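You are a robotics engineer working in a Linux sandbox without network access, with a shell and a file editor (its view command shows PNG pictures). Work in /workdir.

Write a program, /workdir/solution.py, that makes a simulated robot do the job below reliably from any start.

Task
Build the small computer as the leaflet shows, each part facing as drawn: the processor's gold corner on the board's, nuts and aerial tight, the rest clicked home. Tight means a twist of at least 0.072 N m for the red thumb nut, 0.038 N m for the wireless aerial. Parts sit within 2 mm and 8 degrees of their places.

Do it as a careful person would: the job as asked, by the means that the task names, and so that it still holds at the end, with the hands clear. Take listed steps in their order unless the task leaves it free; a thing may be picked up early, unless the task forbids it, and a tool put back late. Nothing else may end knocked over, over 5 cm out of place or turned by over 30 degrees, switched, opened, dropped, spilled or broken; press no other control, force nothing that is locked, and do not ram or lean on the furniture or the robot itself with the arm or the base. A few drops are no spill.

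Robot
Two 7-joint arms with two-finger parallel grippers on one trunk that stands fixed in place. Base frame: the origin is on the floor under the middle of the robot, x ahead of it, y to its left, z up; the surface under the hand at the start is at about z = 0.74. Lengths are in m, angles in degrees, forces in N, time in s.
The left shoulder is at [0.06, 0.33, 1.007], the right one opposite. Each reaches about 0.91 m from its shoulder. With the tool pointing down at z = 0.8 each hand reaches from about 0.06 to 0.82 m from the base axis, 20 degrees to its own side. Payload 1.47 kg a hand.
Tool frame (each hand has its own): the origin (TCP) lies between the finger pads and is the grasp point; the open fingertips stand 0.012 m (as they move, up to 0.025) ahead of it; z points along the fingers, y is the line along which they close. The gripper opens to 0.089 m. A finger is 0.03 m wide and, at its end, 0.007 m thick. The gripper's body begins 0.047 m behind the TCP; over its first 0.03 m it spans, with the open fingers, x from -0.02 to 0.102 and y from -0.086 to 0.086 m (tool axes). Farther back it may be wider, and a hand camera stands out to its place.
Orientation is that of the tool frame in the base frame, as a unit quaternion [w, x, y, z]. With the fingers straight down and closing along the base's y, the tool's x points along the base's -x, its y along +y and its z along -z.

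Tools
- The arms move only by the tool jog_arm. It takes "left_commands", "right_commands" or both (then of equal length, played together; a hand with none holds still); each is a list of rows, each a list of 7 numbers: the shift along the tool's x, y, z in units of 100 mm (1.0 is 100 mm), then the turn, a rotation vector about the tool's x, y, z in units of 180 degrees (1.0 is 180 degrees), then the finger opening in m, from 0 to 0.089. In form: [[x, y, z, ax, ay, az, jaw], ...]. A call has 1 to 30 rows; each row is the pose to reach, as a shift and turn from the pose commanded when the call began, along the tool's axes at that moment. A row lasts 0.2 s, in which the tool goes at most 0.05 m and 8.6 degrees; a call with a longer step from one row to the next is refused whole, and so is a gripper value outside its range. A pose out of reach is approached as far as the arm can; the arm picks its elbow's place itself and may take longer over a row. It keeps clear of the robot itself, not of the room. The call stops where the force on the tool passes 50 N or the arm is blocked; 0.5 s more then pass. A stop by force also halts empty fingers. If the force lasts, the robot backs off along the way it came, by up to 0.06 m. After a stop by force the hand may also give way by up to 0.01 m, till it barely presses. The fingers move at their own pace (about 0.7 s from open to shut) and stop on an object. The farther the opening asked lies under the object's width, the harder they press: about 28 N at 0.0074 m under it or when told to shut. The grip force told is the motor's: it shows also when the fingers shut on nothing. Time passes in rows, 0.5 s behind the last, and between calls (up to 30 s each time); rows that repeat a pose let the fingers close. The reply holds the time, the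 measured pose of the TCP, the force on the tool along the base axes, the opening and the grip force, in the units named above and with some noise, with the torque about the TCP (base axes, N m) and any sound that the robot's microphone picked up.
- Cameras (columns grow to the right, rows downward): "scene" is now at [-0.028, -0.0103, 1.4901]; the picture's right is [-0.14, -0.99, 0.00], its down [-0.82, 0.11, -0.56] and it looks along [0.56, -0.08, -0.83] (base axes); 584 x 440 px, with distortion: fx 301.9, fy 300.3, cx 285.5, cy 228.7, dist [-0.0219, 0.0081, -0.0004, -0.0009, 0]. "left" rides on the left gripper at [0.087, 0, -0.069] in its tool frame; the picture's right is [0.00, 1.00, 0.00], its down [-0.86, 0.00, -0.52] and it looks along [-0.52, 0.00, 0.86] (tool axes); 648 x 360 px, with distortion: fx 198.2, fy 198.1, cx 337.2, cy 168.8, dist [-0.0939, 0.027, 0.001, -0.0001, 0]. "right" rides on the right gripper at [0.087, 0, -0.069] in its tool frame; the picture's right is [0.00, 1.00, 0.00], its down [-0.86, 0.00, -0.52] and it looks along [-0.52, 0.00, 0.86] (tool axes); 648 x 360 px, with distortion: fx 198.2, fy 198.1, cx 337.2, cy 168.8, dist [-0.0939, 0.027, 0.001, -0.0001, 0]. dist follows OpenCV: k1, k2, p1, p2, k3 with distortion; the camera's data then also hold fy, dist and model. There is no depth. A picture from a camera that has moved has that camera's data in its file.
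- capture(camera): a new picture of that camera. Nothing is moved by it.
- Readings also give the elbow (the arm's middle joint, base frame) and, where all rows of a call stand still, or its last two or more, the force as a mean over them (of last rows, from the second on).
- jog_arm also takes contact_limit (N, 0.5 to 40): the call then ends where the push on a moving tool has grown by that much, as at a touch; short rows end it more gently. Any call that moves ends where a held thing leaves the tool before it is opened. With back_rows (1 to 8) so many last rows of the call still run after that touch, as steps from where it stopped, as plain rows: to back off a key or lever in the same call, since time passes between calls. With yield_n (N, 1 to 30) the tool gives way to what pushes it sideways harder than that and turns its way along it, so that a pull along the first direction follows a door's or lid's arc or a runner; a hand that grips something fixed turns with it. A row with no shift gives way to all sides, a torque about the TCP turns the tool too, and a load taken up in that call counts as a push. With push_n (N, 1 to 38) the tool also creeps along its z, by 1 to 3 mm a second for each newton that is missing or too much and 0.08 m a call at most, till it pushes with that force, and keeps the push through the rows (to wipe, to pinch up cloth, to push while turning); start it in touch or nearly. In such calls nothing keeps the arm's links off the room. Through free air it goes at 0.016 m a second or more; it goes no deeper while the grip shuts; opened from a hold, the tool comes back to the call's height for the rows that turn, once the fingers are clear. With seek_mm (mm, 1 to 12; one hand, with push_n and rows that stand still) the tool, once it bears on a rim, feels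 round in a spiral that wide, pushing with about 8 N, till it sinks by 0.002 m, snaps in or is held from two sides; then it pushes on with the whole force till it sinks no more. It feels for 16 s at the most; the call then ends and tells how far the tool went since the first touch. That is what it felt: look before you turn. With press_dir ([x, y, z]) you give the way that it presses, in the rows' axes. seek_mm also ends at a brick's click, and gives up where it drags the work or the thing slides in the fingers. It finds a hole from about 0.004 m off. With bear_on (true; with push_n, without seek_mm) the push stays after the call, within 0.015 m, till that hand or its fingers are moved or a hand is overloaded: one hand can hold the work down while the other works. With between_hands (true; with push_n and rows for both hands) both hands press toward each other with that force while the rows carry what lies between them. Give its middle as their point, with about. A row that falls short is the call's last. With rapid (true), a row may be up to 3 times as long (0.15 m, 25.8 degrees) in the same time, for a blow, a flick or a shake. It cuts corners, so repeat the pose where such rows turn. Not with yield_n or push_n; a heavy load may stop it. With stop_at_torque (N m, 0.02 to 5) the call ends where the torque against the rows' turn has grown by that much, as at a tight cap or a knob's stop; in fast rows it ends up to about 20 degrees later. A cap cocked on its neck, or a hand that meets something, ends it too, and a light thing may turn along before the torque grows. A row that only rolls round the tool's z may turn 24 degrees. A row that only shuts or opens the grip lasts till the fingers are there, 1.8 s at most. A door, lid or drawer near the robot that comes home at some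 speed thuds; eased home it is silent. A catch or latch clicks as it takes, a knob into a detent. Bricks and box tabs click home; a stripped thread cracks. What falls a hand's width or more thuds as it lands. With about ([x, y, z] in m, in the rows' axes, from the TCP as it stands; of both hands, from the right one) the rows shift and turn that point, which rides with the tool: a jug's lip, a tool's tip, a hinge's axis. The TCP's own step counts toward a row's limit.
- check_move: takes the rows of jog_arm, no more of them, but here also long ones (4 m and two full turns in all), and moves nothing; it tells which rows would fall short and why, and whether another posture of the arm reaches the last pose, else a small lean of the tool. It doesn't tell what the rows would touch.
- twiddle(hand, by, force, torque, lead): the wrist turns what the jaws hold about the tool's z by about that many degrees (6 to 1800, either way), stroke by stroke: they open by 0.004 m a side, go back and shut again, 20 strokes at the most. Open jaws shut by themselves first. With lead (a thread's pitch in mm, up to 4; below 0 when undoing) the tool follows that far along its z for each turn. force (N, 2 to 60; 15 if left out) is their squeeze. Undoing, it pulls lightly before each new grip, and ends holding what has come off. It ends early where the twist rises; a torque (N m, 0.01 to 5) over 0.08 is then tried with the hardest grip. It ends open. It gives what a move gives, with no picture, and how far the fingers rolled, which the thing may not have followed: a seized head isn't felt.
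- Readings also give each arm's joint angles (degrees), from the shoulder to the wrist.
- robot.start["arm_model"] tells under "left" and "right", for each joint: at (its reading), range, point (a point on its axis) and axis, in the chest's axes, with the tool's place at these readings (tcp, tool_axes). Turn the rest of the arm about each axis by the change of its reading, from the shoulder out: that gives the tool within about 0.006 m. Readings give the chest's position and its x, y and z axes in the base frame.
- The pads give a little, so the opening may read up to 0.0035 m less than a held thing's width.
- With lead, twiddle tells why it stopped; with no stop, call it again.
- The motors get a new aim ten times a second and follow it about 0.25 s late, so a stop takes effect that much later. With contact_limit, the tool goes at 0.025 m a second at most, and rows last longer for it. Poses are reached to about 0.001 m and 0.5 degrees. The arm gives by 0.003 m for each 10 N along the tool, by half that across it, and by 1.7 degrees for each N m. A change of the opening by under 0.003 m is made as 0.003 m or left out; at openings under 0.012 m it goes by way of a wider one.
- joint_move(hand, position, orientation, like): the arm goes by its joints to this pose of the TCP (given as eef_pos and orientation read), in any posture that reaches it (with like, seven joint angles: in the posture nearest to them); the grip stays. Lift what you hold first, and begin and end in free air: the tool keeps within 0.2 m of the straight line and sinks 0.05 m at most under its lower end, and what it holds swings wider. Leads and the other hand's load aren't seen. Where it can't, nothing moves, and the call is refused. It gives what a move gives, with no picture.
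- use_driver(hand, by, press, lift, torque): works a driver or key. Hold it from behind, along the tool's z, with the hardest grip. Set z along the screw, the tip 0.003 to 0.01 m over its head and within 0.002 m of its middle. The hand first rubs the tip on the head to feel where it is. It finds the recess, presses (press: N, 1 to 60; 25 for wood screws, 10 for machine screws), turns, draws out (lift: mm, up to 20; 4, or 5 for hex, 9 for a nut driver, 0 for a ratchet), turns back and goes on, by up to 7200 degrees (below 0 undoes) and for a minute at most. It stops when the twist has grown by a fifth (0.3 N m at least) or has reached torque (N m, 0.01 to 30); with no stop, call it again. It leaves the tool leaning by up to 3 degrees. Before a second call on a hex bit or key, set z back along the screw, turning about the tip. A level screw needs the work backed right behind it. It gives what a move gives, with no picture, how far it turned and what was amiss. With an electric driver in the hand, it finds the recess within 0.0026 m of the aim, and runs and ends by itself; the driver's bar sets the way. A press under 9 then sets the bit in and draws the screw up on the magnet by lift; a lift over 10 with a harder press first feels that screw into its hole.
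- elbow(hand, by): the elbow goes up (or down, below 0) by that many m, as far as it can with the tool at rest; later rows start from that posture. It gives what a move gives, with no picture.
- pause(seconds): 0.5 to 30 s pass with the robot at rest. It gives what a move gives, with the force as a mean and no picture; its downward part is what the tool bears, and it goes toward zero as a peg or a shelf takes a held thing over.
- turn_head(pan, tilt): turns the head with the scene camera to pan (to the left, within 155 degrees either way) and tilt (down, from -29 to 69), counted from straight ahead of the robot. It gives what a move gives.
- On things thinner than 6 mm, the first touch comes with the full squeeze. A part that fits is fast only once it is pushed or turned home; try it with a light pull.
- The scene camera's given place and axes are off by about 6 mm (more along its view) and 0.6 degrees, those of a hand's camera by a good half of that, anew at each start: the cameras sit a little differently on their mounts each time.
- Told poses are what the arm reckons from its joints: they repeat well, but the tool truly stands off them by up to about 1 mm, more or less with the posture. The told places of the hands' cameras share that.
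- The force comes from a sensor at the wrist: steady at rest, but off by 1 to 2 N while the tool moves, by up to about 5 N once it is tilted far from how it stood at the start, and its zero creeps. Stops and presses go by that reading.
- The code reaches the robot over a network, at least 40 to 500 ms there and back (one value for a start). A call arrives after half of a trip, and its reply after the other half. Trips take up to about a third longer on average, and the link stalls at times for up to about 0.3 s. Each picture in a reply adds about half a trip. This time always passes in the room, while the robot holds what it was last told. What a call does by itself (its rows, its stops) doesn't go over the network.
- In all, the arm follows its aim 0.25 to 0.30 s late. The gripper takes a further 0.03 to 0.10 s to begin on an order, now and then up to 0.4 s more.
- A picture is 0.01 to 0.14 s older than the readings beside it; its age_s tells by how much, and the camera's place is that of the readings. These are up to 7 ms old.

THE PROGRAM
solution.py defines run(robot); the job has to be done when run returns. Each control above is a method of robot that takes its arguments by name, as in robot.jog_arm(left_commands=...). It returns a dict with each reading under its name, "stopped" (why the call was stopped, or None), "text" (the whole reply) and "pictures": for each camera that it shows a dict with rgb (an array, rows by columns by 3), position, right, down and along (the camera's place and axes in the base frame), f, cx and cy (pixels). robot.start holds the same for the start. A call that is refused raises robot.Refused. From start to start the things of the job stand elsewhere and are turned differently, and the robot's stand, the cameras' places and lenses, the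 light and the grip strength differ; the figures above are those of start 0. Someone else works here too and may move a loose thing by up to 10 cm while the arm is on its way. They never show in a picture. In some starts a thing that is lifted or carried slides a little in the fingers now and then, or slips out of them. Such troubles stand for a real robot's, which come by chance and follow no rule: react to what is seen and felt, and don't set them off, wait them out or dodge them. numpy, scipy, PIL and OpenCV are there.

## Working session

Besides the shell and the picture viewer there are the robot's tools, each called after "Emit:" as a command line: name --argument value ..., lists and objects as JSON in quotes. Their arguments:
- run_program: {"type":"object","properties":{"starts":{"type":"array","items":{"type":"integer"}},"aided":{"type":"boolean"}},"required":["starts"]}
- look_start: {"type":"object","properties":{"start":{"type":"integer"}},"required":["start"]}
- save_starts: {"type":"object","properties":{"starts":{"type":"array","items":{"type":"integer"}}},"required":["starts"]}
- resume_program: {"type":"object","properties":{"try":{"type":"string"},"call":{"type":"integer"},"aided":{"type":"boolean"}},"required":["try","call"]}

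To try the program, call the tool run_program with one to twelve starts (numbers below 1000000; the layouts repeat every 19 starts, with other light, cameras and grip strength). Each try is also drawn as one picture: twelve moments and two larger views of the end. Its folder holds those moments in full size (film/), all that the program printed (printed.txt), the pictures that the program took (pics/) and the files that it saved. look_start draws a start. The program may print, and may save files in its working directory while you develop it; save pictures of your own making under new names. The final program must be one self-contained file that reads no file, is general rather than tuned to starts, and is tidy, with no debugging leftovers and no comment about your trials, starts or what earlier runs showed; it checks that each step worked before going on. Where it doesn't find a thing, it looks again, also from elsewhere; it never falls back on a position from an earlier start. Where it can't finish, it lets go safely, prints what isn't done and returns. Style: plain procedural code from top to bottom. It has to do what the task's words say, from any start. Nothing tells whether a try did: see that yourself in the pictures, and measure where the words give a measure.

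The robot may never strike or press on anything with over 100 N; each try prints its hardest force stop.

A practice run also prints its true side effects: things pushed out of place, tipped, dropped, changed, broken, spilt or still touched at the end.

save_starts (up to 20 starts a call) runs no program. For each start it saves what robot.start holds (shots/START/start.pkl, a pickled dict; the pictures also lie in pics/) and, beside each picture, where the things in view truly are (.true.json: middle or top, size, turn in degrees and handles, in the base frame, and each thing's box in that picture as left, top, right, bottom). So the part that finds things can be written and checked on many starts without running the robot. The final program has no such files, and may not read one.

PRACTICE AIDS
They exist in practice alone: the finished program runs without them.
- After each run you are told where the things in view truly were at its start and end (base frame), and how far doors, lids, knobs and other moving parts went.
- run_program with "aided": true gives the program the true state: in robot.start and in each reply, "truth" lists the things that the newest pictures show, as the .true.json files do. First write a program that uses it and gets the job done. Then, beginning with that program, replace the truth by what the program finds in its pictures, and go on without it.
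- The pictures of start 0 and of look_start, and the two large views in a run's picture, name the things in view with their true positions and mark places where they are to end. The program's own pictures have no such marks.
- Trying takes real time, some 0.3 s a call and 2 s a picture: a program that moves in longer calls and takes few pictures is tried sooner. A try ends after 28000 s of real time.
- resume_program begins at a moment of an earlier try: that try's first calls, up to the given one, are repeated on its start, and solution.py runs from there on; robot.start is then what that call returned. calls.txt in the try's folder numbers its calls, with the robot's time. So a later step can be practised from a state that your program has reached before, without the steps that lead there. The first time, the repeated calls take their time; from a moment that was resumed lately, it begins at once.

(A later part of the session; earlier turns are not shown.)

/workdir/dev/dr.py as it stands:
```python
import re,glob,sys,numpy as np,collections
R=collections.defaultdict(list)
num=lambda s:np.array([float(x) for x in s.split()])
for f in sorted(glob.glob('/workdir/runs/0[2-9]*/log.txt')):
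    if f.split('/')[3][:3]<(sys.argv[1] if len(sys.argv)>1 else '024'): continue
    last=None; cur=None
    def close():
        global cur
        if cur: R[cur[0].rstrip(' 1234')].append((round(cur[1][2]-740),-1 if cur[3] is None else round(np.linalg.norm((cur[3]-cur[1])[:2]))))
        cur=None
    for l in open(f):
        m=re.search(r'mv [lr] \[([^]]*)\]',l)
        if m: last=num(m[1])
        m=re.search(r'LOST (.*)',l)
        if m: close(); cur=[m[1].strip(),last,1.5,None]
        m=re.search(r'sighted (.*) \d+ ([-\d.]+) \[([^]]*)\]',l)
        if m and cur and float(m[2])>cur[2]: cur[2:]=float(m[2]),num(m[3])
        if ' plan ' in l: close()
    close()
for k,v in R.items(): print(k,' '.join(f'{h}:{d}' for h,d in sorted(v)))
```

```bash
cd /workdir; cat src/g_pick.py
```

```text
# ---------------------------------------------------------------- choosing grips

# A grip holds the tool's pose in the part's frame, the width of the part there and how shaky the hold is.
# Costs have no unit: 1 is a slight awkwardness, and HOPELESS is not worth a try.
HOPELESS = 90
FINGER_ROOMS = (5.0, 2.2)


def fitting_grips(kind):
    """The grips with which a part is fitted."""
    return [{"tool": pointing(tips, yaw + flip) @ shift(slide, 0, -tip_depth(width)), "width": width,
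             "shaky": shaky + abs(slide) / 3, "use": "fitting"}
            for tips, yaws, width, shaky in GRIPS[kind] for yaw in yaws for flip in (0, 180)
            for slide in ((0, -9, 9) if kind == "spacer" else (0,))]


def pinch_lines(kind, pose):
    """The places where a part can be pinched along a nearly level line, as upright tool poses with the widths."""
    level = np.degrees(np.arctan2(pose[2, 1], pose[2, 0]))
    for (point, axis, width), flip in itertools.product(PINCHES[kind], (1, -1)):
        for spin in level + np.arange(0, 180, 30) if kind in ROUND and axis < 2 else [0]:
            across = flip * (pose @ turn(z=spin))[:3, axis]
            if abs(across[2]) < (0.3 if kind in ROUND else 0.72):
                upright, sideways = shift(*apply(pose, point)), unit(np.cross([0, 0, 1], across))
                upright[:3, :3] = np.c_[sideways, across, np.cross(sideways, across)]
                yield upright, width


def pinching_grips(kind, pose, others):
    """Other grips for a part as it lies, each as deep as what is under the part allows."""
    for (upright, width), lean, slide in itertools.product(pinch_lines(kind, pose), (0, -12, 12, -25, 25, -40, 40), (0, -9, 9, -12, 12)):
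        fingers = gripper_shape(width + 2)
        for depth in (7, 5.5, 4.3, 3, 1.7):
            tool = upright @ turn(y=lean) @ shift(slide, 0, depth - tip_depth(width))
            if bottom_of(fingers, tool) > TABLE + depth / 5 - 0.2 and clearance(fingers, tool, [(SHAPES[kind], pose), *others]) > 0.3:
                shaky = (abs(slide) / 9) ** 3 + 9 / depth + (slide / depth) ** 2 / 2
                yield {"tool": inverse(pose) @ tool, "width": width, "shaky": shaky, "use": "pinch"}
                break


def rough_grips(kind, pose, others):
    """Grips that only straddle some of a part, which then shifts as the fingers shut."""
    points = apply(pose, samples_of(SHAPES[kind], 500)["points"])
    for yaw, lean in itertools.product(range(0, 180, 15), [(0, 0), (25, 0), (-25, 0), (0, 25), (0, -25)]):
        axes = pointing(points.mean(0), yaw) @ turn(*lean)
        local = apply(inverse(axes), points)
        for slide in np.linspace(local[:, 0].min() - 5, local[:, 0].max() + 5, 7):
            slab = local[abs(local[:, 0] - slide) < 16]
            for depth in (35, 25, 16, 10, 6, 3.5):
                tip = slab[:, 2].min() + depth
                low, high = (slab[pick(np.where(slab[:, 2] < tip + 1, slab[:, 1], np.nan))] for pick in (np.nanargmin, np.nanargmax))
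                width, tips = high[1] - low[1], axes @ shift(slide, (low[1] + high[1]) / 2, tip)
                swept = [block(0, 0, 14, width / 2 + 8, -30, tip_depth(width / 2) - tip_depth(width))]
                if 1 < width < 80 and bottom_of(swept, tips) > TABLE and clearance(swept, tips, others) > 0:
                    yield from ({"tool": inverse(pose) @ tips @ turn(z=flip) @ shift(z=-tip_depth(width)), "width": round(width),
                                 "shaky": 44 + 30 / depth - 14 * unit(high - low)[1], "use": "rough"} for flip in (0, 180))
                    break


def reach_cost(hand, tool):
    """How awkward a tool pose is for the arm, which should keep before its shoulder and within the table's ends."""
    stretch, roll, elbow = arm_at(hand, tool)
    wrist, camera = hand["side"] * apply(tool, [(0, 0, -WRIST_BEHIND), (110, 0, -90)])[:, 1] - hand["table end"]
    return (abs(roll) / 100 + max(abs(roll) - 145, 0) + (180 - tilt(tool)) / 15
            + max(stretch - 490, 160 - stretch, 0) / 25 + max(stretch - 630, 2 * (138 - stretch), 0) / 2
            + max(-elbow - 100, 0) / 20 + max(wrist + 60, camera, 0) / 2)


@functools.lru_cache(maxsize=64)
def open_hand(width, room):
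    """All that a hand takes up while it shuts on a width from some room on either side."""
    return gripper_shape(min(width + 2 * room, WIDE_OPEN)) + gripper_shape(width)[2::5] + CAMERA_AND_WRIST


def crowding(tool, width, others):
    """How awkwardly close the open hand comes to the table and other things, and the best room for its fingers."""
    costs = []
    for room in FINGER_ROOMS:
        shape = open_hand(width, room)
        gaps = [clearance(shape, tool, [thing]) for thing in others]
        cost = sum(max(12 - gap, 0) / 3 + 5 * max(1.5 - gap, 0) + 15 * max(-gap, 0) for gap in gaps)
        costs.append((cost + 20 * max(TABLE - bottom_of(shape, tool), 0) + FINGER_ROOMS[0] - room, room))
        if min(gaps, default=9) > 1.5:
            break
    return min(costs)


def cheapest(options, rest):
    """Among (cost, option) pairs, the cheapest as completed by a slow function that adds the rest of the cost."""
    best = (HOPELESS, None)
    for cost, option in sorted(options, key=first):
        if cost < best[0]:
            more, completed = rest(option, best[0] - cost)
            best = min(best, (cost + more, completed), key=first)
    return best


def seat_turns(name):
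    return range(0, 360, 20) if kind_of(name) in ROUND else (0, 180) if name == "heat sink" else (0,)


def fitting_costs(job, name, seat, grip):
    """For each hand, how awkward it is to fit the part with this grip."""
    seated = job["poses"]["frame"] @ seat
    tools = [seated @ turn(z=yaw) @ grip["tool"] for yaw in seat_turns(name)]
    tight = 0 if kind_of(name) in ROUND else crowding(shift(z=5) @ tools[0], grip["width"] - 3, things_round(job, name, seated))[0]
    return [min(tight, 25) + min(reach_cost(hand, tool) for tool in tools) for hand in job["hands"]]


def setting_down(name, grip):
    """How little is gained by setting a part down from this grip, and the tool's lean with which it's done best."""
    kind, options = kind_of(name), []
    for lean in range(-70, 71, 5):
        tool = DOWN @ turn(y=lean)
        part = tool @ inverse(grip["tool"])
        fall = max(bottom_of(SHAPES[kind], part) - bottom_of(open_hand(grip["width"], 4), tool) + 0.5, 0)
        askew = abs(wrap(tilt(part), 180 if kind == "spacer" else 360))
        options.append((abs(lean) / 15 + 3 * fall + (8 + askew / 8 + 10 * (askew > 25) if kind in STURDY else 35), lean))
    return min(options)


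def meeting_pose(giver, held, taken, place):
    """The pose of a part that changes hands, in which each tool leans in from its own side."""
    left = unit(giver["side"] * (taken[:3, 2] - held[:3, 2]) + 1e-6)
    up = square_to(-held[:3, 2] - taken[:3, 2] - 0.05 * held[:3, 0], left)
    pose = shift(*place)
    pose[:3, :3] = np.cross(left, up), left, up
    return pose @ shift(*-(held + taken)[:3, 3] / 2)


def handing_over(job, giver, grip, takings, limit):
    """How awkward it is to pass a part from a grip to the best of the other hand's (cost, grip) pairs, and that grip."""
    def reach(taken):
        meeting = meeting_pose(giver, grip["tool"], taken["tool"], (430, 0, TABLE + 150))
        return reach_cost(giver, meeting @ grip["tool"]) + reach_cost(other_hand(job, giver), meeting @ taken["tool"])

    def tightness(taken, _):
        high = shift(z=2 * TABLE)
        return crowding(high @ taken["tool"], taken["width"], [(open_hand(grip["width"], 4), high @ grip["tool"])])[0], taken
    options = [(cost + taken["shaky"] + reach(taken), taken) for cost, taken in takings]
    return cheapest([option for option in options if option[0] < limit], tightness)


def plan_pick(job, name, seat):
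    """The best way to take a part, if there is one: the hand, its grip and opening, and what comes next."""
    kind, pose = kind_of(name), job["poses"][name]
    others, fittings = things_round(job, name, pose, 220), fitting_grips(kind)
    costs = np.array([fitting_costs(job, name, seat, grip) for grip in fittings]).T

    def options(grips, costs):
        for hand, hand_costs in zip(job["hands"], costs):
            for grip, cost in zip(grips, hand_costs):
                tool = pose @ grip["tool"]
                failures = sum(np.exp(-length(to_six(inverse(tool) @ tried)) / 12) for by, tried in job["failed"] if by == hand["name"])
                way = length(to_six(inverse(hand["pose"]) @ tool)) / 400
                yield cost + grip["shaky"] + reach_cost(hand, tool) + 15 * failures + way, {"hand": hand, "grip": grip}

    def rest(plan, limit):
        hand, grip = plan["hand"], plan["grip"]
        cost, room = crowding(pose @ grip["tool"], grip["width"], others)
        more, next_grip = 0, None
        if grip["use"] == "rough":
            more = 20 * max(0.5 - clearance(gripper_shape(grip["width"] + 2 * room), grip["tool"], [(SHAPES[kind], shift())]), 0)
        if grip["use"] == "pinch" and cost < limit:
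            more = setting_down(name, grip)[0]
            if kind not in ("spacer", "nut"):
                takings = zip(costs[int(hand is job["hands"][0])], fittings)
                more, next_grip = min((more, None), handing_over(job, hand, grip, takings, min(more, limit - cost + 8)), key=first)
            more -= 8
        return cost + more, dict(plan, opening=grip["width"] + 2 * room, next_grip=next_grip)
    best = cheapest(options(fittings, costs), rest)
    for limit, more_grips in [(14, pinching_grips), (40, rough_grips)]:
        if best[0] > limit + costs.min():
            grips = list(more_grips(kind, pose, things_round(job, name, pose, 25)))
            best = min(best, cheapest(options(grips, np.full((2, len(grips)), 8 + costs.min())), rest), key=first)
    log("plan", name, *([best[1]["hand"]["name"], "cost %.1f" % best[0], best[1]["grip"]["width"], best[1]["opening"], wrist_angles(best[1]["hand"], pose @ best[1]["grip"]["tool"]), best[1]["grip"]["tool"][:3, 3], "handover" if best[1]["next_grip"] else best[1]["grip"]["use"]] if best[1] else ["NONE"]))  # DEV
    return best[1]


# ---------------------------------------------------------------- picking up and putting down


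def turn_fan_as_drawn(job, view):
    """Notes which of its four sides the fan turns where, by its seven blades."""
    angles = np.radians(np.arange(0, 360, 3))
    ring = np.vstack([np.c_[radius * np.cos(angles), radius * np.sin(angles), 0 * angles + 11] for radius in (14, 17)])
    colour = sample(view["image"], pixels_of(view, apply(job["poses"]["fan"], ring))[None])[0]
    phase = np.degrees(np.angle((colour[:, 2] - colour[:, 0]) @ np.exp(7j * np.tile(angles, 2)))) / 7
    yaw = min((0, 90, 180, 270), key=lambda yaw: abs(wrap(phase - yaw - 1.3, 360 / 7)))
    log("fan phase", phase, yaw, wrap(phase - yaw - 1.3, 360 / 7))  # DEV
    job["poses"]["fan"] = job["poses"]["fan"] @ turn(z=yaw)


def hover_over(job, name, grip):
    """The tool pose short of a grip from which the camera sees the part before the fingers."""
    depth = tip_depth(grip["width"]) - bottom_of(shape_of(name), inverse(grip["tool"]))
    return job["poses"][name] @ grip["tool"] @ shift(z=-depth - 22)


def close_on(job, hand, name, grip):
    """Moves from the hover onto the part and shuts the fingers, or else draws back. Tells whether they hold it."""
    goal, hover, opening = job["poses"][name] @ grip["tool"], hover_over(job, name, grip), hand["opening"]
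    move(hand, hover @ shift(z=12), goal, step=5, rest=1, contact_limit=5)
    miss = to_six(inverse(hand["pose"]) @ goal)
    if length(miss) < 2.5:
        set_opening(hand, 0 if grip["use"] == "rough" else grip["width"] - 12)
        log("closed", name, hand["width"], grip["width"], miss, hand["force"])  # DEV
        if is_gripping(hand) and (grip["use"] == "rough" or -4 < hand["width"] - grip["width"] < 2):
            hand.update(holds=name, load=from_six(miss * [1, 0, 1, 0, 1, 0]) @ inverse(grip["tool"]), held_width=hand["width"])
            job["rides on"].pop(name, None)
            return True
        set_opening(hand, max(opening, hand["width"] + 4))
    log("MISSED", name, miss)  # DEV
    job["failed"].append((hand["name"], goal))
    move(hand, hand["aim"] @ shift(z=-length((hover - hand["aim"])[:3, 3])), step=10)
    return False


def look_before_taking(job, hand, name):
    """Corrects a part's pose by a view from the hover. Tells whether the part is there."""
    view = take_view(hand)
    if name in job["rides on"]:
        return fit_group(job, "holder", [view])
    merit, pose = best_fit(job, name, job["poses"][name], [view], 6)
    if merit > 0.9:
        job["poses"][name] = pose
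    if name == "fan" and tilt(pose) < 30:
        turn_fan_as_drawn(job, view)
    return merit > 0.9


def take_hold(job, name, seat):
    """Goes to a part whose place is noted, looks at it closely and grips it. Gives the plan by which it did, if any."""
    for _ in range(8):
        plan, before = plan_pick(job, name, seat), job["poses"][name]
        if not plan:
            break
        hand, hover, goal = plan["hand"], hover_over(job, name, plan["grip"]), before @ plan["grip"]["tool"]
        make_ready(job, hand)
        if not reaches(hand, *crossing(job, hand, hover, plan["opening"]), hover, goal):
            job["failed"] += [(hand["name"], goal @ turn(z=roll)) for roll in range(0, 360, 15)]
            continue
        travel(job, hand, hover, plan["opening"])
        if not look_before_taking(job, hand, name) and name != job["just found"]:
            if name in job["rides on"] and find_group_again(job, "holder"):
                job["just found"] = name
                continue
            break
        change = to_six(inverse(goal) @ job["poses"][name] @ plan["grip"]["tool"])
        if length(change[:3]) < 4 and length(change[3:]) < 10:
            if close_on(job, hand, name, plan["grip"]):
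                return plan
            break
    forget(job, name)
    return None


def way_out(job, name):
    """The sideways shift after which a part that is caught under something is best raised."""
    pose = job["poses"][name]
    others = things_round(job, name, pose, 40)

    def overlap(step):
        return -sum(min(clearance(shape_of(name), shift(*step[:2], z) @ pose, others), 1) for z in (1, 8, 16, 28))
    return shift(*min(lattice(6, 24, 24, 0), key=lambda step: overlap(step) + length(step) / 12))


def lift(job, hand):
    """Raises the held part, or lets go of a stray one that stays caught on something. Tells whether it came along."""
    name, start = hand["holds"], hand["aim"]
    care = {"contact_limit": 7 if name == "board" else 4} if name in job["last seen"] else {}
    if not move(hand, shift(z=30) @ start, step=10, **care) and care and still_holds(job, hand):
        move(hand, shift(z=1) @ start, step=5, rest=1)
        aside = way_out(job, name) @ hand["aim"]
        log("CAUGHT", name, (aside - hand["aim"])[:3, 3])  # DEV
        if not move(hand, aside, shift(z=30) @ aside, step=5, **care) and still_holds(job, hand):
            log("STUCK", name)  # DEV
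            job["failed"].append((hand["name"], start))
            let_go(job, hand, 45)
            forget(job, name)
    return still_holds(job, hand)


def let_go(job, hand, rise):
    """Opens the fingers and draws back."""
    relax(hand)
    hand["holds"] = None
    set_opening(hand, hand["held_width"] + 8)
    move(hand, hand["aim"] @ shift(z=-rise), step=15, rest=1)


def put_down(job, hand):
    """Sets the held part down on a clear part of the table, as upright as the grip allows."""
    name, table = hand["holds"], job["table"]
    shape, others = shape_of(name), things_but(job, name)
    _, lean = setting_down(name, {"tool": inverse(hand["load"]), "width": hand["held_width"]})
    options = []
    for yaw in range(0, 360, 30):
        tool = pointing([0, 0, 0], yaw) @ turn(y=lean)
        tool = shift(*-middle_of(shape, tool @ hand["load"])[:2], -bottom_of(shape, tool @ hand["load"])) @ tool
        for place in lattice(30, 240, 540, 0) + [480, 0, TABLE]:
            goal = shift(*place) @ tool
            to_edge = (table["limits"] - corners_of(shape[:1], goal @ hand["load"]) @ table["normals"].T)[:, :4].min()
            reach = reach_cost(hand, goal) + reach_cost(hand, pointing(place, easiest_yaw(hand, place)))
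            options.append((reach + max(130 - to_edge, 0) ** 2 / 900 + length(to_six(inverse(hand["pose"]) @ goal)) / 150, goal))

    def tightness(goal, limit):
        gap = clearance(shape[:1], goal @ hand["load"], others)
        cost = max(45 - gap, 0) / 5 + 3 * max(8 - gap, 0)
        return cost + (crowding(goal, hand["held_width"], others)[0] if cost < limit else 0), goal
    for _ in range(6):
        cost, goal = cheapest(options, tightness)
        if goal is None or reaches(hand, *crossing(job, hand, goal, 0), goal):
            break
        options = [option for option in options if length(to_six(inverse(goal) @ option[1])) > 70]
    if goal is None:
        goal = shift(z=TABLE - bottom_of(shape, job["poses"][name])) @ hand["pose"]
    log("put down", name, "cost %.1f" % cost, goal[:3, 3], wrist_angles(hand, goal))  # DEV
    travel(job, hand, shift(z=12) @ goal)
    if hand["holds"]:
        move(hand, shift(z=-15) @ goal, step=2, contact_limit=2.5)
    if still_holds(job, hand):
        let_go(job, hand, 45)
        forget(job, name)


def slip_in(view, hand, tool, others=()):
    """How the part that a hand at a tool pose holds has slid about its pads, as a view shows, and the support."""
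    name, pads = hand["holds"], shift(z=tip_depth(hand["width"]) - 8)
    shape, start = placed(shape_of(name), inverse(pads) @ hand["load"]), tool @ pads
    leeway, tilts = [2, 0.3, 3, 0.3, 3, 0.3], lattice(3, 0, 18)
    if name == "board":
        leeway, tilts = [2, 1, 3, 3, 3, 1], np.r_[lattice(1.5, 9, 0), lattice(1.5, 0, 9)]
    found, edges = refine(shape, start, [view], leeway, others)
    slides = lattice(1, 9, 0, 30)
    slides = slides[(slides[:, 2] > -10) & (slides[:, 2] < max(8 - bottom_of(shape, shift()), 10))] @ tool[:3, :3].T
    far = search(shape, [start @ turn(*angles) for angles in tilts], [view], slides, others)
    far, far_edges = refine(shape, far, [view], leeway, others, 1.5)
    log("load", name, to_six(inverse(start) @ found), "edges %.2f" % edges, to_six(inverse(start) @ far), "edges %.2f" % far_edges)  # DEV
    if far_edges > edges + 0.1:
        found, edges = far, far_edges
    return to_six(inverse(start) @ found), edges


def note_slip(job, hand, slip):
    pads = shift(z=tip_depth(hand["width"]) - 8)
    hand["load"] = pads @ from_six(slip) @ inverse(pads) @ hand["load"]
    job["poses"][hand["holds"]] = hand["pose"] @ hand["load"]


def inspect_load(job, hand):
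    """Shows the held part to the other hand's camera and notes how it sits. Tells whether it can be fitted so.

    It is shown from two opposite sides, so that the errors of the arms cancel.
    """
    looker, side, others = other_hand(job, hand), hand["side"], things_but(job, hand["holds"])
    depth = middle_of(shape_of(hand["holds"]), hand["load"])[2]
    shown = [pointing([400, 0, TABLE + depth + 90], side * yaw) for yaw in (15, 195)]
    looking = pointing([400, -side * 130, TABLE + 110], 90 * side) @ turn(y=-30)
    while min(*[clearance(hand_shape(hand, 0), tool, others) for tool in shown],
              clearance(hand_shape(looker, WIDE_OPEN), looking, others)) < 30:
        *shown, looking = (shift(z=10) @ tool for tool in (*shown, looking))
    slips, agreed = [], False
    for tool in shown * 2:
        if agreed or not (travel(job, hand, tool) and travel(job, looker, looking) and still_holds(job, hand)):
            break
        slip, edges = slip_in(take_view(looker), hand, hand["pose"], [(gripper_shape(hand["width"]), hand["pose"])])
        slips = [*slips[-1:], slip] if edges > 0.35 else []
        agreed = len(slips) == 2 and length((slips[1] - slips[0]) / [5, 3, 2.5, 3, 3, 3]) < 1
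    park(job, looker)
    if not agreed or not still_holds(job, hand):
        return False
    log("inspected", np.mean(slips, 0), slips[1] - slips[0])  # DEV
    note_slip(job, hand, np.mean(slips, 0))
    return tilt(hand["load"]) > 165


def take_from(job, giver, taker, grip):
    """Grips the part that the other hand holds out. Tells whether that worked."""
    name = giver["holds"]
    view = take_view(giver)
    note_slip(job, giver, slip_in(view, giver, view["tool"])[0])
    travel(job, taker, hover_over(job, name, grip), grip["width"] + 15)
    if not still_holds(job, giver):
        return False
    view, pose = take_view(taker), job["poses"][name]
    gripper = [solid if k % 5 == 2 else faint(solid) for k, solid in enumerate(gripper_shape(giver["width"]))]
    shape = shape_of(name) + placed(gripper, inverse(giver["load"]))
    found, edges = refine(shape, search(shape, [pose], [view], lattice(1, 3, 3, 3)), [view], [2, 2, 2, 0.4, 0.4, 0.4])
    log("meeting", to_six(inverse(pose) @ found), edges)  # DEV
    job["poses"][name] = found
    return close_on(job, taker, name, grip)


def change_hands(job, giver, grip):
    """Passes the held part to the other hand over a clear place. Gives that hand if it holds the part."""
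    name, taker = giver["holds"], other_hand(job, giver)
    held, taken, others = inverse(giver["load"]), grip["tool"], things_but(job, name)

    def tightness(pose, _):
        room = clearance(shape_of(name), at_height(pose, TABLE), others)
        return (max(80 - room, 0) / 20 + crowding(shift(z=-40) @ pose @ held, giver["held_width"], others)[0]
                + crowding(shift(z=-40) @ pose @ taken, grip["width"], others)[0]), pose
    meetings = [meeting_pose(giver, held, taken, place) for place in lattice(60, 120, 240, 60) + [430, 0, TABLE + 190]]
    _, meeting = cheapest([(reach_cost(giver, pose @ held) + reach_cost(taker, pose @ taken) + (pose[2, 3] - TABLE) / 30, pose)
                           for pose in meetings], tightness)
    if meeting is None or not travel(job, giver, meeting @ held):
        return None
    if not any(giver["holds"] and take_from(job, giver, taker, grip) for _ in range(2)):
        move(taker, taker["aim"] @ shift(z=-60))
        park(job, taker)
        return None
    let_go(job, giver, 70)
    park(job, giver)
    return taker if still_holds(job, taker) else None
```

```bash
cd /workdir; cat src/h_job.py; cat dev/mk.py dev/ed.py; python3 dev/dr.py 30
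```

```text
# ---------------------------------------------------------------- fitting

PROBES = [(1.6, 0), (-1.6, 0), (0, 1.6), (0, -1.6), (3.2, 0), (-3.2, 0), (1.6, 1.6), (1.6, -1.6), (-1.6, 1.6), (-1.6, -1.6)]


def off_seat(job, name, seat):
    """How far a part is from its seat: sideways, upward and in its turn."""
    off = inverse(job["poses"]["frame"] @ seat) @ job["poses"][name]
    yaw = min(abs(wrap(heading(off) - yaw)) for yaw in seat_turns(name)) * (kind_of(name) not in ROUND)
    return length(off[:2, 3]), off[2, 3], max(tilt(off), yaw)


def is_seated(job, name, seat):
    aside, above, turned = off_seat(job, name, seat)
    return aside < 1.8 and abs(above) < 1.5 and turned < (1.2 if name == "board" else 4)


def note_seated(job, name, seat):
    job["poses"][name], job["rides on"][name] = job["poses"]["frame"] @ seat, "frame"


def bring_over(job, hand, seat, entry):
    """Carries the held part to just over its seat. Gives the tool's pose with the part seated, if it got there."""
    name = hand["holds"]

    def tool_at(yaw):
        return job["poses"]["frame"] @ seat @ turn(z=yaw) @ inverse(hand["load"])

    def cost(yaw):
        tool = tool_at(yaw)
        tight = crowding(shift(z=4) @ tool, hand["held_width"], things_round(job, name, tool))[0]
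        if kind_of(name) in TWISTS:
            return tight + reach_cost(hand, tool) + abs(arm_at(hand, tool @ turn(z=100))[1]) / 20
        return tight + reach_cost(hand, tool) - tool[:2, 0] @ (tool - job["poses"]["frame"])[:2, 3] / 100
    yaw = min(seat_turns(name), key=cost)
    if name == "board":
        # The board would hide the frame from right above.
        view = view_from(job, hand, shift(*(55 * job["poses"]["frame"][:3, 1] + [0, 0, 25])) @ tool_at(yaw))
        job["frame lost"] = not fit_group(job, "frame", [view])
    if hand["holds"]:
        travel(job, hand, shift(z=entry + 14) @ tool_at(yaw))
    if not hand["holds"]:
        return None
    view = take_view(hand)
    if name == "board":
        note_slip(job, hand, slip_in(view, hand, view["tool"])[0])
    else:
        job["frame lost"] = not fit_group(job, "frame", [view])
    if kind_of(name) in ("spacer", "nut"):
        slip, edges = slip_in(view, hand, view["tool"])
        if edges < 0.6 or abs(slip[0]) > 3:
            return None
    return None if job["frame lost"] else tool_at(yaw)


def height_over(hand, tool):
    return hand["pose"][2, 3] - tool[2, 3]


def lower_onto(hand, tool, entry):
    """Brings the held part down on its seat from just above, till it bears on something."""
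    if height_over(hand, tool) < entry + 8:
        above = at_height(tool, max(hand["pose"][2, 3], tool[2, 3] + entry) + 4)
        move(hand, at_height(hand["aim"], above[2, 3]), above, step=4, rest=1)
    elif not move(hand, shift(z=entry + 3) @ tool, step=4, rest=1, contact_limit=4):
        return
    if is_gripping(hand):
        move(hand, shift(z=-3) @ tool, step=1.5, contact_limit=3)


def slide_in(hand, tool, rim):
    """Leans lightly on a part that bears on its seat's rim. Tells whether it is past the rim."""
    if height_over(hand, tool) > rim - 2.5:
        push(hand, 4)
    if rim - 2.5 < height_over(hand, tool) < rim - 1.2:
        push(hand, 9)
    log("fed", to_six(inverse(tool) @ hand["pose"]), hand["force"], hand["torque"])  # DEV
    return height_over(hand, tool) < rim - 2.5


def start_thread(hand):
    """Gives the held part half a turn under a light push. Tells whether it then withstands a light pull."""
    start = hand["aim"]
    for _ in range(2):
        play(hand, [hand["aim"] @ turn(z=angle) for angle in range(10, 101, 10)], push_n=3)
    bearing = hand["pose"]
    for rise in (1.5, 3):
        move(hand, shift(z=rise) @ bearing, rest=2)
        log("pulled", to_six(inverse(bearing) @ hand["pose"]), hand["force"])  # DEV
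        if hand["force"][2] > 1.3:
            move(hand, bearing, rest=1)
            return True
    move(hand, at_height(start, bearing[2, 3] + 4))
    return False


def feed_in(job, hand, seat, entry):
    """Enters the held part at its seat: by sight, by sight again, then by feel. Gives the tool's pose when seated."""
    kind, rim, tool, away = kind_of(hand["holds"]), entry, None, 1
    for attempt, (x, y) in enumerate([(0, 0), (0, 0), *PROBES]):
        if attempt == 1 and kind in (*TOPS, "aerial") and not inspect_load(job, hand):
            break
        if attempt < 2:
            tool = bring_over(job, hand, seat, entry)
        if tool is None:
            break
        lower_onto(hand, tool @ shift(away * x, y), entry)
        if not still_holds(job, hand):
            break
        log("lowered", to_six(inverse(tool) @ hand["pose"]), hand["force"])  # DEV
        if kind == "processor" or (start_thread(hand) if kind in TWISTS else slide_in(hand, tool, rim)):
            return tool
        if not still_holds(job, hand) or (attempt > 0 and height_over(hand, tool) > entry + 4):
            break
        if attempt == 1:
            rim, away = max(rim, height_over(hand, tool)), -1 if hand["torque"][1] > 0 else 1
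    return None


def tighten(hand, twist):
    """Screws the held part down till the twist is reached twice running. Tells whether it was."""
    tight, start, turns = 0, hand["pose"][2, 3], 0
    for _ in range(7):
        reply = hand["robot"].twiddle(hand=hand["name"], by=1800, force=25, torque=twist, lead=PITCH)
        note_readings(hand, reply)
        log_move(hand, hand["pose"], "twiddle stop", reply)  # DEV
        hand.update(holds=None, opening=hand["width"])
        tight = tight + 1 if "rose to the torque" in str(reply["stopped"]) else 0
        if tight == 2:
            break
        turns += reply.get("fingers rolled", 0) / 360
        height = start - min(PITCH * turns, 4)
        if hand["pose"][2, 3] < height - 0.7:
            move(hand, at_height(hand["aim"], height))
    return tight == 2


def push_home(hand, tool, clicks):
    """Pushes harder and harder till there have been more clicks or the fingers slide. Tells whether it clicked."""
    for force in (12, 24, 38):
        if hand["clicks"] == clicks and height_over(hand, tool) > -2.5 - force / 12:
            push(hand, force)
    return hand["clicks"] > clicks


def press_home(job, hand, name):
    """Presses a part in its seat with the fingertips. Tells whether it clicked or went all the way."""
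    opening, clicks = max(hand["held_width"] - 13, 0), hand["clicks"]
    top = apply(job["poses"][name], TOPS[kind_of(name)])
    tool = pointing(top, wrist_angles(hand, hand["aim"])[0]) @ shift(0, 0 if opening else 3.7, -tip_depth(opening))
    move(hand, at_height(hand["aim"], tool[2, 3] + 30), shift(z=30) @ tool, step=10)
    set_opening(hand, opening)
    touched = not move(hand, shift(z=-3) @ tool, step=3, contact_limit=3) and height_over(hand, tool) < 8
    log("touched", to_six(inverse(tool) @ hand["pose"]), hand["force"], hand["torque"])  # DEV
    home = touched and (push_home(hand, tool, clicks) or abs(height_over(hand, tool)) < 0.8)
    log("pressed", home, to_six(inverse(tool) @ hand["pose"]), hand["force"])  # DEV
    relax(hand)
    move(hand, shift(z=30) @ hand["aim"], step=10)
    return home


def seen_in_seat(job, name, seat, view):
    """Tells whether the view shows a part in its seat."""
    kind, pose = kind_of(name), job["poses"][name]
    others = things_round(job, name, pose)
    job["poses"][name], edges = refine(SHAPES[kind], pose, [view], [1, 1, 1, 2, 2, 0.01 if kind in ROUND else 2], others)
    colours = likeness(SHAPES[kind], job["poses"][name], [view], others)
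    log("seated", name, to_six(inverse(pose) @ job["poses"][name]), "edges %.2f colours %.2f" % (edges, colours))  # DEV
    seen = edges + colours > 1.15 and is_seated(job, name, seat)
    note_seated(job, name, seat)
    return seen


def fit_part(job, hand, seat, tool, clicks):
    """Sends a part that has entered its seat home and lets go of it. Tells whether it is home.

    The clicks are those that the hand had heard before the part entered.
    """
    name, kind = hand["holds"], kind_of(hand["holds"])
    clicked = kind in TOPS and push_home(hand, tool, clicks)
    tight = kind not in TWISTS or tighten(hand, TWISTS[kind])
    log("home", clicked, tight, to_six(inverse(tool) @ hand["pose"]), hand["force"])  # DEV
    let_go(job, hand, 45)
    note_seated(job, name, seat)
    view = take_view(hand)
    fit_group(job, "frame", [view])
    if (clicked or press_home(job, hand, name)) if kind in TOPS else (tight and seen_in_seat(job, name, seat, view)):
        return True
    if kind in TWISTS and tight:
        job["tight"].add(name)
    forget(job, name)
    return False


# ---------------------------------------------------------------- the job


def lies_under_board(job, name):
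    return clearance(shape_of(name), shift(z=20) @ job["poses"][name], [(SHAPES["board"], job["poses"]["board"])]) < -1


def set_board_aside(job):
    """Takes the board off its stand, to get at what lies under its rim."""
    job["board aside"] = True
    plan = take_hold(job, "board", BOARD_SEAT)
    if plan and lift(job, plan["hand"]):
        put_down(job, plan["hand"])
    look_again(job, "board")


def find_part(job, name):
    """Makes sure that the places of the frame and of a part are noted and the part is free. Tells whether they are."""
    if job["frame lost"]:
        job["frame lost"] = not find_group_again(job, "frame")
    job["just found"] = name if name not in job["poses"] and look_again(job, name) else None
    if kind_of(name) == "spacer" and not job["board aside"] and (name not in job["poses"] or lies_under_board(job, name)):
        set_board_aside(job)
        return find_part(job, name)
    return name in job["poses"] and not job["frame lost"]


def try_to_fit(job, name, seat, entry):
    """One try at a step, from taking the part to checking it in its seat. Tells whether it is home."""
    kind = kind_of(name)
    if (kind not in (*TOPS, *TWISTS) or name in job["tight"]) and is_seated(job, name, seat):
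        note_seated(job, name, seat)
        return True
    plan = take_hold(job, name, seat)
    if not plan:
        return False
    hand, (aside, above, turned) = plan["hand"], off_seat(job, name, seat)
    if kind in TWISTS and plan["grip"]["use"] == "fitting" and aside < 2 and above < entry + 1 and turned < 8:
        return fit_part(job, hand, seat, shift(z=-above) @ hand["pose"], hand["clicks"])
    if not lift(job, hand):
        return False
    if plan["grip"]["use"] != "fitting":
        hand = plan["next_grip"] and change_hands(job, hand, plan["next_grip"])
        if not hand or kind in STURDY:
            return False
    if plan["next_grip"] and not inspect_load(job, hand):
        return False
    clicks = hand["clicks"]
    tool = feed_in(job, hand, seat, entry)
    return tool is not None and fit_part(job, hand, seat, tool, clicks)


def do_step(job, kind, seat, entry):
    """Fits the next part of a kind. Tells whether it is home."""
    name = next(name for name in PARTS if kind_of(name) == kind and job["rides on"].get(name) != "frame")
    job["failed"], searches = [], 0
    for _ in range(9):
        if not find_part(job, name):
            searches += 1
        elif try_to_fit(job, name, seat, entry):
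            return True
        for hand in job["hands"]:
            if still_holds(job, hand):
                put_down(job, hand)
        if searches == 2:
            break
    return False


def run(robot):
    job = {"hands": [new_hand(robot, "left"), new_hand(robot, "right")], "poses": {}, "rides on": {}, "last seen": {},
           "failed": [], "tight": set(), "just found": None, "frame lost": False, "board aside": False,
           "chance": np.random.default_rng(0)}
    job = resumed(job, robot)  # DEV
    steps = list(STEPS)
    for hand in job["hands"] * (not job["poses"]):  # DEV
    #FINAL for hand in job["hands"]:
        unwind(hand)
    if job["poses"] or any(take_stock(job, offset) for offset in (0, 25, -20)):  # DEV
    #FINAL if any(take_stock(job, offset) for offset in (0, 25, -20)):
        while steps and (skip_step(job, len(STEPS) - len(steps), steps[0][0]) or do_step(job, *steps[0])):  # DEV
        #FINAL while steps and do_step(job, *steps[0]):
            steps.pop(0)
    else:
        print("The pictures don't show the frame, the board and the holder.")
    for hand in job["hands"]:
        park(job, hand)
    print("Not done: " + ", ".join(kind for kind, _, _ in steps) if steps else "The computer is built.")
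import sys,glob,re,base64,zlib
# mk.py            dev build;  mk.py RUN CALL [extra.py]  dev build that resumes;  mk.py final
a=sys.argv[1:]; parts=[open(f).read() for f in sorted(glob.glob('/workdir/src/*.py'))]
if a==['final']:
    s=''.join(l for l in ''.join(parts).splitlines(True) if '# DEV' not in l).replace('#FINAL ','')
else:
    extra=[open(x).read() for x in a if x.endswith('.py')]; a=[x for x in a if not x.endswith('.py')]
    r=(int(a[1]),base64.b64encode(zlib.compress(open(f'/workdir/runs/{a[0]}/mark_{a[1]}.pkl','rb').read())).decode()) if a else None
    s=parts[0]+f'\nRESUME={r!r}\n'+open('/workdir/dev/devlog.py').read()+''.join(parts[1:]+extra)
compile(s,'s','exec'); open('/workdir/solution.py','w').write(s); print(len(s.splitlines()),'lines')
def sub(f,a,b):
    f='/workdir/src/'+f if '/' not in f else f
    s=open(f).read(); assert s.count(a)==1,(f,s.count(a),a); open(f,'w').write(s.replace(a,b))
import re
def func(f,name,new):
    p='/workdir/src/'+f; s=open(p).read()
    m=re.search(r'^def %s\(.*?(?=^\n\n(def |# ---|@|[A-Z_]+ =)|\Z)'%name,s,re.S|re.M); assert m,name
    open(p,'w').write(s[:m.start()]+(new.strip('\n')+'\n' if new else '')+s[m.end()+(0 if new else 2):])
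```

```bash
cd /workdir; cat src/a_geometry.py; cat src/b_models.py
```

```text
"""Builds the small computer of the leaflet with a two-armed robot.

Lengths are in mm and angles in degrees. A pose is a 4 x 4 matrix in the base frame.
"""
import contextlib
import functools
import itertools

import cv2
import numpy as np
from scipy.spatial.transform import Rotation

# ---------------------------------------------------------------- poses


def shift(x=0.0, y=0.0, z=0.0):
    pose = np.eye(4)
    pose[:3, 3] = x, y, z
    return pose


def turn(x=0.0, y=0.0, z=0.0):
    pose = np.eye(4)
    pose[:3, :3] = cv2.Rodrigues(np.radians([x, y, z]))[0]
    return pose


def from_six(six):
    return shift(*six[:3]) @ turn(*six[3:6])


def to_six(pose):
    return np.r_[pose[:3, 3], Rotation.from_matrix(pose[:3, :3]).as_rotvec(degrees=True)]


def inverse(pose):
    return np.linalg.inv(pose)


def apply(pose, points):
    return np.asarray(points, float) @ pose[:3, :3].T + pose[:3, 3]


def length(vectors):
    return np.linalg.norm(vectors, axis=-1)


def unit(vectors):
    return vectors / (length(vectors)[..., None] + 1e-12)


def square_to(vector, axis):
    """The direction of the part of a vector that is square to a unit axis."""
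    return unit(vector - axis * np.dot(vector, axis))


def tilt(pose):
    return np.degrees(np.arctan2(length(pose[:2, 2]), pose[2, 2]))


def heading(pose):
    return np.degrees(np.arctan2(pose[1, 0], pose[0, 0]))


def wrap(angle, period=360.0):
    return (angle + period / 2) % period - period / 2


def first(items):
    return items[0]


def at_height(pose, z):
    return shift(z=z - pose[2, 3]) @ pose


# ---------------------------------------------------------------- shapes: lists of convex solids


def prism(outline, low, high, material):
    """A convex solid over a counter-clockwise outline."""
    outline = np.array(outline, float)
    count = len(outline)
    foot, top = np.c_[outline, [low] * count], np.c_[outline, [high] * count]
    up = np.tile([0.0, 0.0, 1.0], (count, 1))
    sides = unit(np.cross(np.roll(foot, -1, 0) - foot, up))
    edges = np.vstack([np.stack([foot, np.roll(foot, -1, 0), sides, -up], 1),
                       np.stack([top, np.roll(top, -1, 0), sides, up], 1),
                       np.stack([foot, top, sides, np.roll(sides, 1, 0)], 1)])
    corners = np.vstack([foot, top])
    return {"edges": edges, "corners": corners, "material": material, "outlined": True,
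            "middle": corners.mean(0), "radius": length(corners - corners.mean(0)).max(),
            "normals": np.vstack([sides, up[0], -up[0]]), "limits": np.r_[(sides * foot).sum(1), high, -low]}


def box(x0, x1, y0, y1, z0, z1, material="black"):
    return prism([(x0, y0), (x1, y0), (x1, y1), (x0, y1)], z0, z1, material)


def block(x, y, half_x, half_y, z0, z1, material="black"):
    return box(x - half_x, x + half_x, y - half_y, y + half_y, z0, z1, material)


def rod(x, y, radius, z0, z1, material="black"):
    angles = np.radians(np.arange(0, 360, 18))
    return prism(np.c_[x + radius * np.cos(angles), y + radius * np.sin(angles)], z0, z1, material)


def plate(half_x, half_y, radius, z0, z1, material="black"):
    """A rectangle with rounded corners."""
    angles = np.radians([90 * quarter + part for quarter in range(4) for part in (0.1, 30, 60, 89.9)])
    ring = np.c_[np.cos(angles), np.sin(angles)]
    return prism(np.sign(ring) * [half_x - radius, half_y - radius] + radius * ring, z0, z1, material)


def faint(solid):
    """A solid whose outline doesn't show clearly in pictures."""
    return dict(solid, outlined=False)


def hollow(solid):
    """A solid with a slot in it, in which a part may stand."""
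    return dict(solid, hollow=True)


def top_only(solid):
    """A solid whose outline shows clearly only along its top."""
    return dict(solid, edges=np.split(solid["edges"], 3)[1])


def square(half):
    return [(-half, -half), (half, -half), (half, half), (-half, half)]


def corners_of(shape, pose=np.eye(4)):
    return apply(pose, np.vstack([solid["corners"] for solid in shape]))


def middle_of(shape, pose=np.eye(4)):
    corners = corners_of(shape)
    return apply(pose, (corners.min(0) + corners.max(0)) / 2)


def bottom_of(shape, pose):
    return corners_of(shape, pose)[:, 2].min()


def placed(shape, pose):
    """The shape's solids carried to a pose."""
    solids = []
    for solid in shape:
        normals, edges = solid["normals"] @ pose[:3, :3].T, solid["edges"] @ pose[:3, :3].T
        edges[:, :2] += pose[:3, 3]
        solids.append(dict(solid, edges=edges, normals=normals, limits=solid["limits"] + normals @ pose[:3, 3],
                           corners=apply(pose, solid["corners"]), middle=apply(pose, solid["middle"])))
    return solids


def separations(shape, other, pose):
    """For each pair of solids, how far the other's lies outside the best face of the shape's."""
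    heights = np.vstack([solid["normals"] for solid in shape]) @ corners_of(other, pose).T
    heights -= np.concatenate([solid["limits"] for solid in shape])[:, None]
    heights = np.minimum.reduceat(heights, np.cumsum([0] + [len(solid["corners"]) for solid in other[:-1]]), 1)
    return np.maximum.reduceat(heights, np.cumsum([0] + [len(solid["limits"]) for solid in shape[:-1]]), 0)


def clearance(shape, pose, others):
    """The smallest gap between a shape and other shapes at their poses; below zero where they overlap."""
    return min([np.maximum(separations(shape, other, inverse(pose) @ at),
                           separations(other, shape, inverse(at) @ pose).T).min() for other, at in others], default=99)


def tip_depth(opening):
    """How far the fingertips stand ahead of the TCP; they swing on 55 mm links."""
    return np.sqrt(55.0 ** 2 - min(opening / 2 - 9.0, 45) ** 2) - 30.3


@functools.lru_cache(maxsize=64)
def gripper_shape(opening):
    tip, half = tip_depth(opening), opening / 2
    solids = [box(-22, 22, -45, 45, -80, -45), box(-38, 38, -52, 52, -220, -80)]
    for side in (-1, 1):
        solids += [block(0, side * (half + 3.7), 15, 3.7, tip - 40, tip),
                   block(0, side * (half + 7), 8.5, 7, tip - 40, tip - 10.5),
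                   block(0, side * (half + 10), 17, 10, tip - 60, tip - 36),
                   block(0, side * (half + 16), 12, 12, tip - 70, tip - 42),
                   block(0, side * (half + 26), 10, 16, -100, tip - 56)]
    return solids


# ---------------------------------------------------------------- the kit

TABLE = 740.0
STUDS = [(x - 20, y) for x, y in square(77)]
HOLDER_SLOTS = [(98, -20, 7.8, 39.4, 0, 23), (-65, -64, 37, 3.6, 0, 8), (-65, -18, 37, 3.6, 0, 8),
                (-85, 48, 8, 28, 0, 8), (33, 6, 3.6, 32, 0, 8)]
PORTS = [(-37.7, -23, 27), (-18.8, -1.4, 29), (2.8, 21.1, 15), (26.2, 39.8, 27)]

# All parts have the frame's axes when they are fitted: x toward the drive's dock, y away from the red stripe.
SHAPES = {
    "frame": [top_only(plate(124.7, 99.6, 8, -5, 0, "white")), box(-85, 45, -96.5, -91.5, 0, 0.2, "red"),
              hollow(block(102, -40, 7.9, 39.4, 0, 23)), rod(104, 70, 5.5, 0, 12, "gold"), rod(104, 70, 3, 12, 17.5, "gold"),
              *[rod(x, y, 2, 0, 20.5, "metal") for x, y in STUDS]],
    "leaflet": placed([box(-207, 207, 0, 310, -3, 0, "white")], turn(x=61)),
    "holder": [plate(114.8, 84.8, 6, -3, 0), *[hollow(faint(block(*slot))) for slot in HOLDER_SLOTS]],
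    "stand": [block(0, 0, 60, 60, -26.6, -23.6), *[block(x, 0, 5, 60, -23.6, -1.6) for x in (-55, 55)]],
    "pedestal": [block(0, 0, 25, 25, -14, -11.5), block(0, 0, 13, 13, -11.5, 0)],
    "spacer": [rod(0, 0, 6.55, 0, 14)],
    "board": [block(0, 0, 85, 85, -1.6, 0, "blue"), *[rod(x, y, 5.1, 0, 0.1, "gold") for x, y in square(77)],
              block(0, 14, 16.6, 16.6, 3.8, 4, "gold"), *[faint(block(x, y + 14, 5.5, 5.5, 0, 3.7)) for x, y in square(17)],
              prism([(-34.2, -20.1), (-18.8, -20.1), (-34.2, -4.6)], 0, 0.1, "gold"),
              block(0, -40, 36.7, 3.6, 0, 7), block(0, -64, 36.7, 3.6, 0, 7),
              block(-64, 0, 3.6, 30.9, 0, 10, "white"), block(64, 0, 7.2, 27.5, 0, 12.2, "white"),
              *[rod(x, 14, 3.8, 0, 11.5, "white") for x in (-35, 35)],
              *[faint(rod(x, 14, 1.9, 11.5, 20, "white")) for x in (-35, 35)],
              *[block(12.08 * k, 50.8, 3.6, 3.6, 0, 5, "metal") for k in range(-2, 3)],
              *[faint(box(x0, x1, 63, 85, 0, top - 0.2, "metal")) for x0, x1, top in PORTS],
              *[box(x0, x1, 63, 85, top - 0.2, top, "white") for x0, x1, top in PORTS]],
    "nut": [rod(0, 0, 8.05, 3, 13, "red"), rod(0, 0, 5, 0, 3, "red"),
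            rod(0, 0, 2.1, 13, 13.1, "hole"), rod(0, 0, 2.1, -0.1, 0, "hole")],
    "processor": [block(0, 0, 18.8, 18.8, 0, 1.4, "green"), faint(block(0, 0, 15.3, 15.3, 1.4, 4.1, "white")),
                  block(0, 0, 15.3, 15.3, 4.1, 4.2, "white"),
                  prism([(-15.3, -15.3), (-3.5, -15.3), (-15.3, -3.5)], 4.2, 4.3, "gold")],
    "heat sink": [block(0, 0, 26.8, 27, 2.2, 29.3, "any"), block(0, 0, 26.8, 27, 29.3, 29.5, "metal"),
                  *[faint(block(0, y, 26.5, 0.1, 2.5, 29, "metal")) for y in (-27, 27)],
                  block(0, 0, 27, 27, 2, 2.2, "white"), block(0, 0, 15, 15, 0, 2, "gold"),
                  *[block(x, 0, 7.5, 7, 2, 5, "white") for x in (-34.5, 34.5)],
                  *[block(x, 0, 2.3, 2.3, 1.9, 5.1, "hole") for x in (-35, 35)],
                  *[block(x, y, 3.7, 3.7, 29.5, 29.7) for x, y in square(20)],
                  *[faint(rod(x, y, 1.7, 29.7, 34.5)) for x, y in square(20)]],
    "fan": [plate(25, 25, 4.9, 0, 14.6), faint(rod(0, 0, 17, 14.6, 14.65, "blue")), rod(0, 0, 6, 14.65, 14.7, "white"),
            faint(rod(0, 0, 17, -0.05, 0, "blue")), faint(block(0, 0, 17, 2, -0.1, 0)), faint(block(0, 0, 2, 17, -0.1, 0))],
    "memory": [block(0, 0, 34, 0.7, 3.5, 30, "green"), block(0, 0, 34, 0.7, 0, 3.5, "gold"),
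               *[faint(block(x, 0, 5.5, 1.9, 11, 25)) for x in (-23.4, -7.8, 7.8, 23.4)],
               box(-29, 5.1, -2.1, -1.9, 12.6, 23.8, "white")],
    "graphics card": [box(-0.8, 0.8, -50, 55.6, 8, 62.2, "red"), faint(box(-0.8, 0.8, -28, 28, 3.8, 8, "red")),
                      box(-0.8, 0.8, -28, -18, 0, 3.8, "gold"), box(-0.8, 0.8, -14, 28, 0, 3.8, "gold"),
                      box(0.8, 12, -35.9, 29.8, 16.9, 56.8), box(-4.7, 13.8, 55.6, 56.6, 12.1, 70.4, "metal"),
                      box(0.8, 7.4, 44.3, 55.6, 26.3, 41.8, "metal")],
    "power module": [block(0, 0, 4.2, 24.9, 0, 13, "white"), box(-3.6, -1.9, -23, 23, 13, 40, "gold"),
                     faint(box(-1.9, 5.5, -19, 19, 14, 37))],
    "aerial": [rod(0, 0, 6.1, 0, 22), faint(rod(0, 0, 5.6, 22, 36)), rod(0, 0, 4.5, 36, 65), rod(0, 0, 3.9, 65, 100)],
    "drive": [block(0, 0, 3.3, 34.9, 0, 100), box(3.3, 3.5, -28.5, 28.5, 50.3, 59.5, "green"),
              faint(box(3.3, 3.5, -20, 20, 64, 86, "metal"))],
}

LYING_FACE_UP = turn(y=-90)
LYING_FACE_DOWN = turn(y=90)

# How each thing rests on the table, and the step and range of the turns in which to look for it.
RESTS = {"frame": ([shift(z=12)], 6, 360), "board": ([shift(z=26.6)], 6, 360), "holder": ([shift(z=3)], 6, 360),
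         "leaflet": ([shift(z=3) @ turn(z=-135)], 3, 90), "spacer": ([shift()], 360, 360), "nut": ([shift()], 360, 360),
         "processor": ([shift(z=14)], 15, 360), "heat sink": ([shift()], 10, 180), "fan": ([shift()], 10, 90),
         "graphics card": ([shift(35, 0, 4) @ LYING_FACE_UP, shift(-35, 0, 13) @ LYING_FACE_DOWN], 10, 360)}

IN_HOLDER = {"memory 1": shift(-65, -64, 3), "memory 2": shift(-65, -18, 3), "power module": shift(-85, 48, 1),
             "aerial": shift(-30, 60, 3), "drive": shift(98, -20, 1)}

# Where a thing looks otherwise from afar than its shape tells: the leaflet's foot and the filled holder.
LOOKS = {"leaflet": [box(-207, 207, 0, 24, 0, 3, "white"), box(-225, 225, 24, 50, 20, 30, "white")],
         "holder": SHAPES["holder"] + [block(-65, -64, 34, 5, 0, 23, "green"), block(-65, -18, 34, 5, 0, 23, "green"),
                                       block(-87, 48, 4, 23, 0, 25, "gold")]}

# The grips with which parts are fitted: where the fingertips are in the part, the yaws, the width and how shaky it is.
ANY_YAW = range(0, 180, 15)
GRIPS = {"spacer": [((0, 0, 2.5), ANY_YAW, 13, 0)],
         "nut": [((0, 0, 3), ANY_YAW, 16, 0)],
         "board": [((0, -52, 0.8), [0], 31.2, 0), ((0, -52, 0.8), [90], 73.4, 0)],
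         "processor": [((0, 0, -1.5), [0, 90], 37.6, 0), ((0, 0, 1.5), [0, 90], 30.6, 4)],
         "heat sink": [((0, 0, 10), [0], 54, 0), ((0, 0, 15), [90], 54, 0)],
         "fan": [((0, 0, 2.5), [0, 90], 50, 0), ((0, 0, 7), [0, 90], 50, 3)],
         "memory": [((0, 0, 15.5), [0], 3.8, 0)],
         "graphics card": [((5.6, 0, 38), [90], 12.8, 0)],
         "power module": [((0.7, 0, 17), [90], 8.6, 0)],
         "aerial": [((0, 0, 48), ANY_YAW, 9, 0)],
         "drive": [((0, 0, 50), [90], 7, 0), ((0, 0, 66), [90], 7, 3)]}
ROUND = ("spacer", "nut", "aerial")
STURDY = ("spacer", "nut", "board", "processor", "heat sink", "fan")

# Where else a part can be pinched: a point, the axis along which the fingers close and the width.
PINCHES = {"spacer": [((0, 0, 7), 1, 13), ((0, 0, 7), 2, 14)],
           "nut": [((0, 0, 8), 1, 16), ((0, 0, 6.5), 2, 13)],
           "board": [],
           "processor": [((0, 0, 0.7), axis, 37.6) for axis in (0, 1)] + [((0, 0, 2.1), 2, 4.2)],
           "heat sink": [((0, 0, 15), 1, 54), ((0, 0, 22), 0, 53.2), ((0, 0, 14.7), 2, 29.5)],
           "fan": [((0, 0, 7.3), axis, 50) for axis in (0, 1)]
           + [((x, y, 7.3), 2, 14.6) for x, y in [(17, 0), (0, 17), (-17, 0), (0, -17)]],
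           "memory": [((0, 0, 15), 0, 68)]
           + [((x, 0, z), axis, width) for x in (-23.4, 0, 23.4) for z, axis, width in [(15, 2, 30), (18, 1, 3.8)]],
           "graphics card": [((6.4, -3, 36.9), 1, 65.7), ((6.4, -3, 36.9), 2, 40), ((6.4, -29, 36.9), 2, 40),
                             ((6.4, 23, 36.9), 2, 40), ((0, -44, 35.1), 2, 54.2), ((0, -24, 31.1), 2, 62.2),
                             ((0, 22, 31.1), 2, 62.2), ((5.6, -27, 36.9), 0, 12.8), ((5.6, -3, 25), 0, 12.8)],
           "power module": [((0, 0, 6.5), 1, 49.8), ((-2.7, 0, 30), 1, 46), ((-2.7, 0, 20), 2, 40), ((0, 0, 6.5), 0, 8.4)],
           "aerial": [((0, 0, 16), 1, 12.2), ((0, 0, 53), 1, 9), ((0, 0, 82), 1, 7.8)],
           "drive": [((0, 0, z), 1, 69.8) for z in (20, 45, 80)] + [((0, y, 25), 0, 7) for y in (-20, 20)]}

# Where a fingertip presses each part home, and the twist in N m to which the screwed ones are tightened.
TOPS = {"heat sink": (0, 0, 29.5), "fan": (0, 0, 14.6), "memory": (0, 0, 30),
        "graphics card": (0, 0, 62.2), "power module": (-2.7, 0, 40), "drive": (0, 0, 100)}
TWISTS = {"nut": 0.12, "aerial": 0.09}
PITCH = 0.7

# The leaflet's steps: each part, its seat in the frame, and how far over the seat it begins to enter.
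BOARD_SEAT = shift(-20, 0, 15.6)
STEPS = [*[("spacer", shift(x, y), 20.7) for x, y in STUDS],
         ("board", BOARD_SEAT, 6.7),
         *[("nut", shift(x, y, 15.6), 5.1) for x, y in STUDS],
         ("processor", BOARD_SEAT @ shift(0, 14, 3.8), 4.5),
         ("heat sink", BOARD_SEAT @ shift(0, 14, 8.8), 7.7),
         ("fan", BOARD_SEAT @ shift(0, 14, 38.8), 5),
         ("memory", BOARD_SEAT @ shift(0, -40, 2.4), 5),
         ("memory", BOARD_SEAT @ shift(0, -64, 2.4), 5),
         ("graphics card", BOARD_SEAT @ shift(-64, 0, 2.4), 8),
         ("power module", BOARD_SEAT @ shift(64, 0, 2.4), 10.6),
         ("aerial", shift(104, 70, 13.4), 5),
         ("drive", shift(102, -40, 3), 20)]
```

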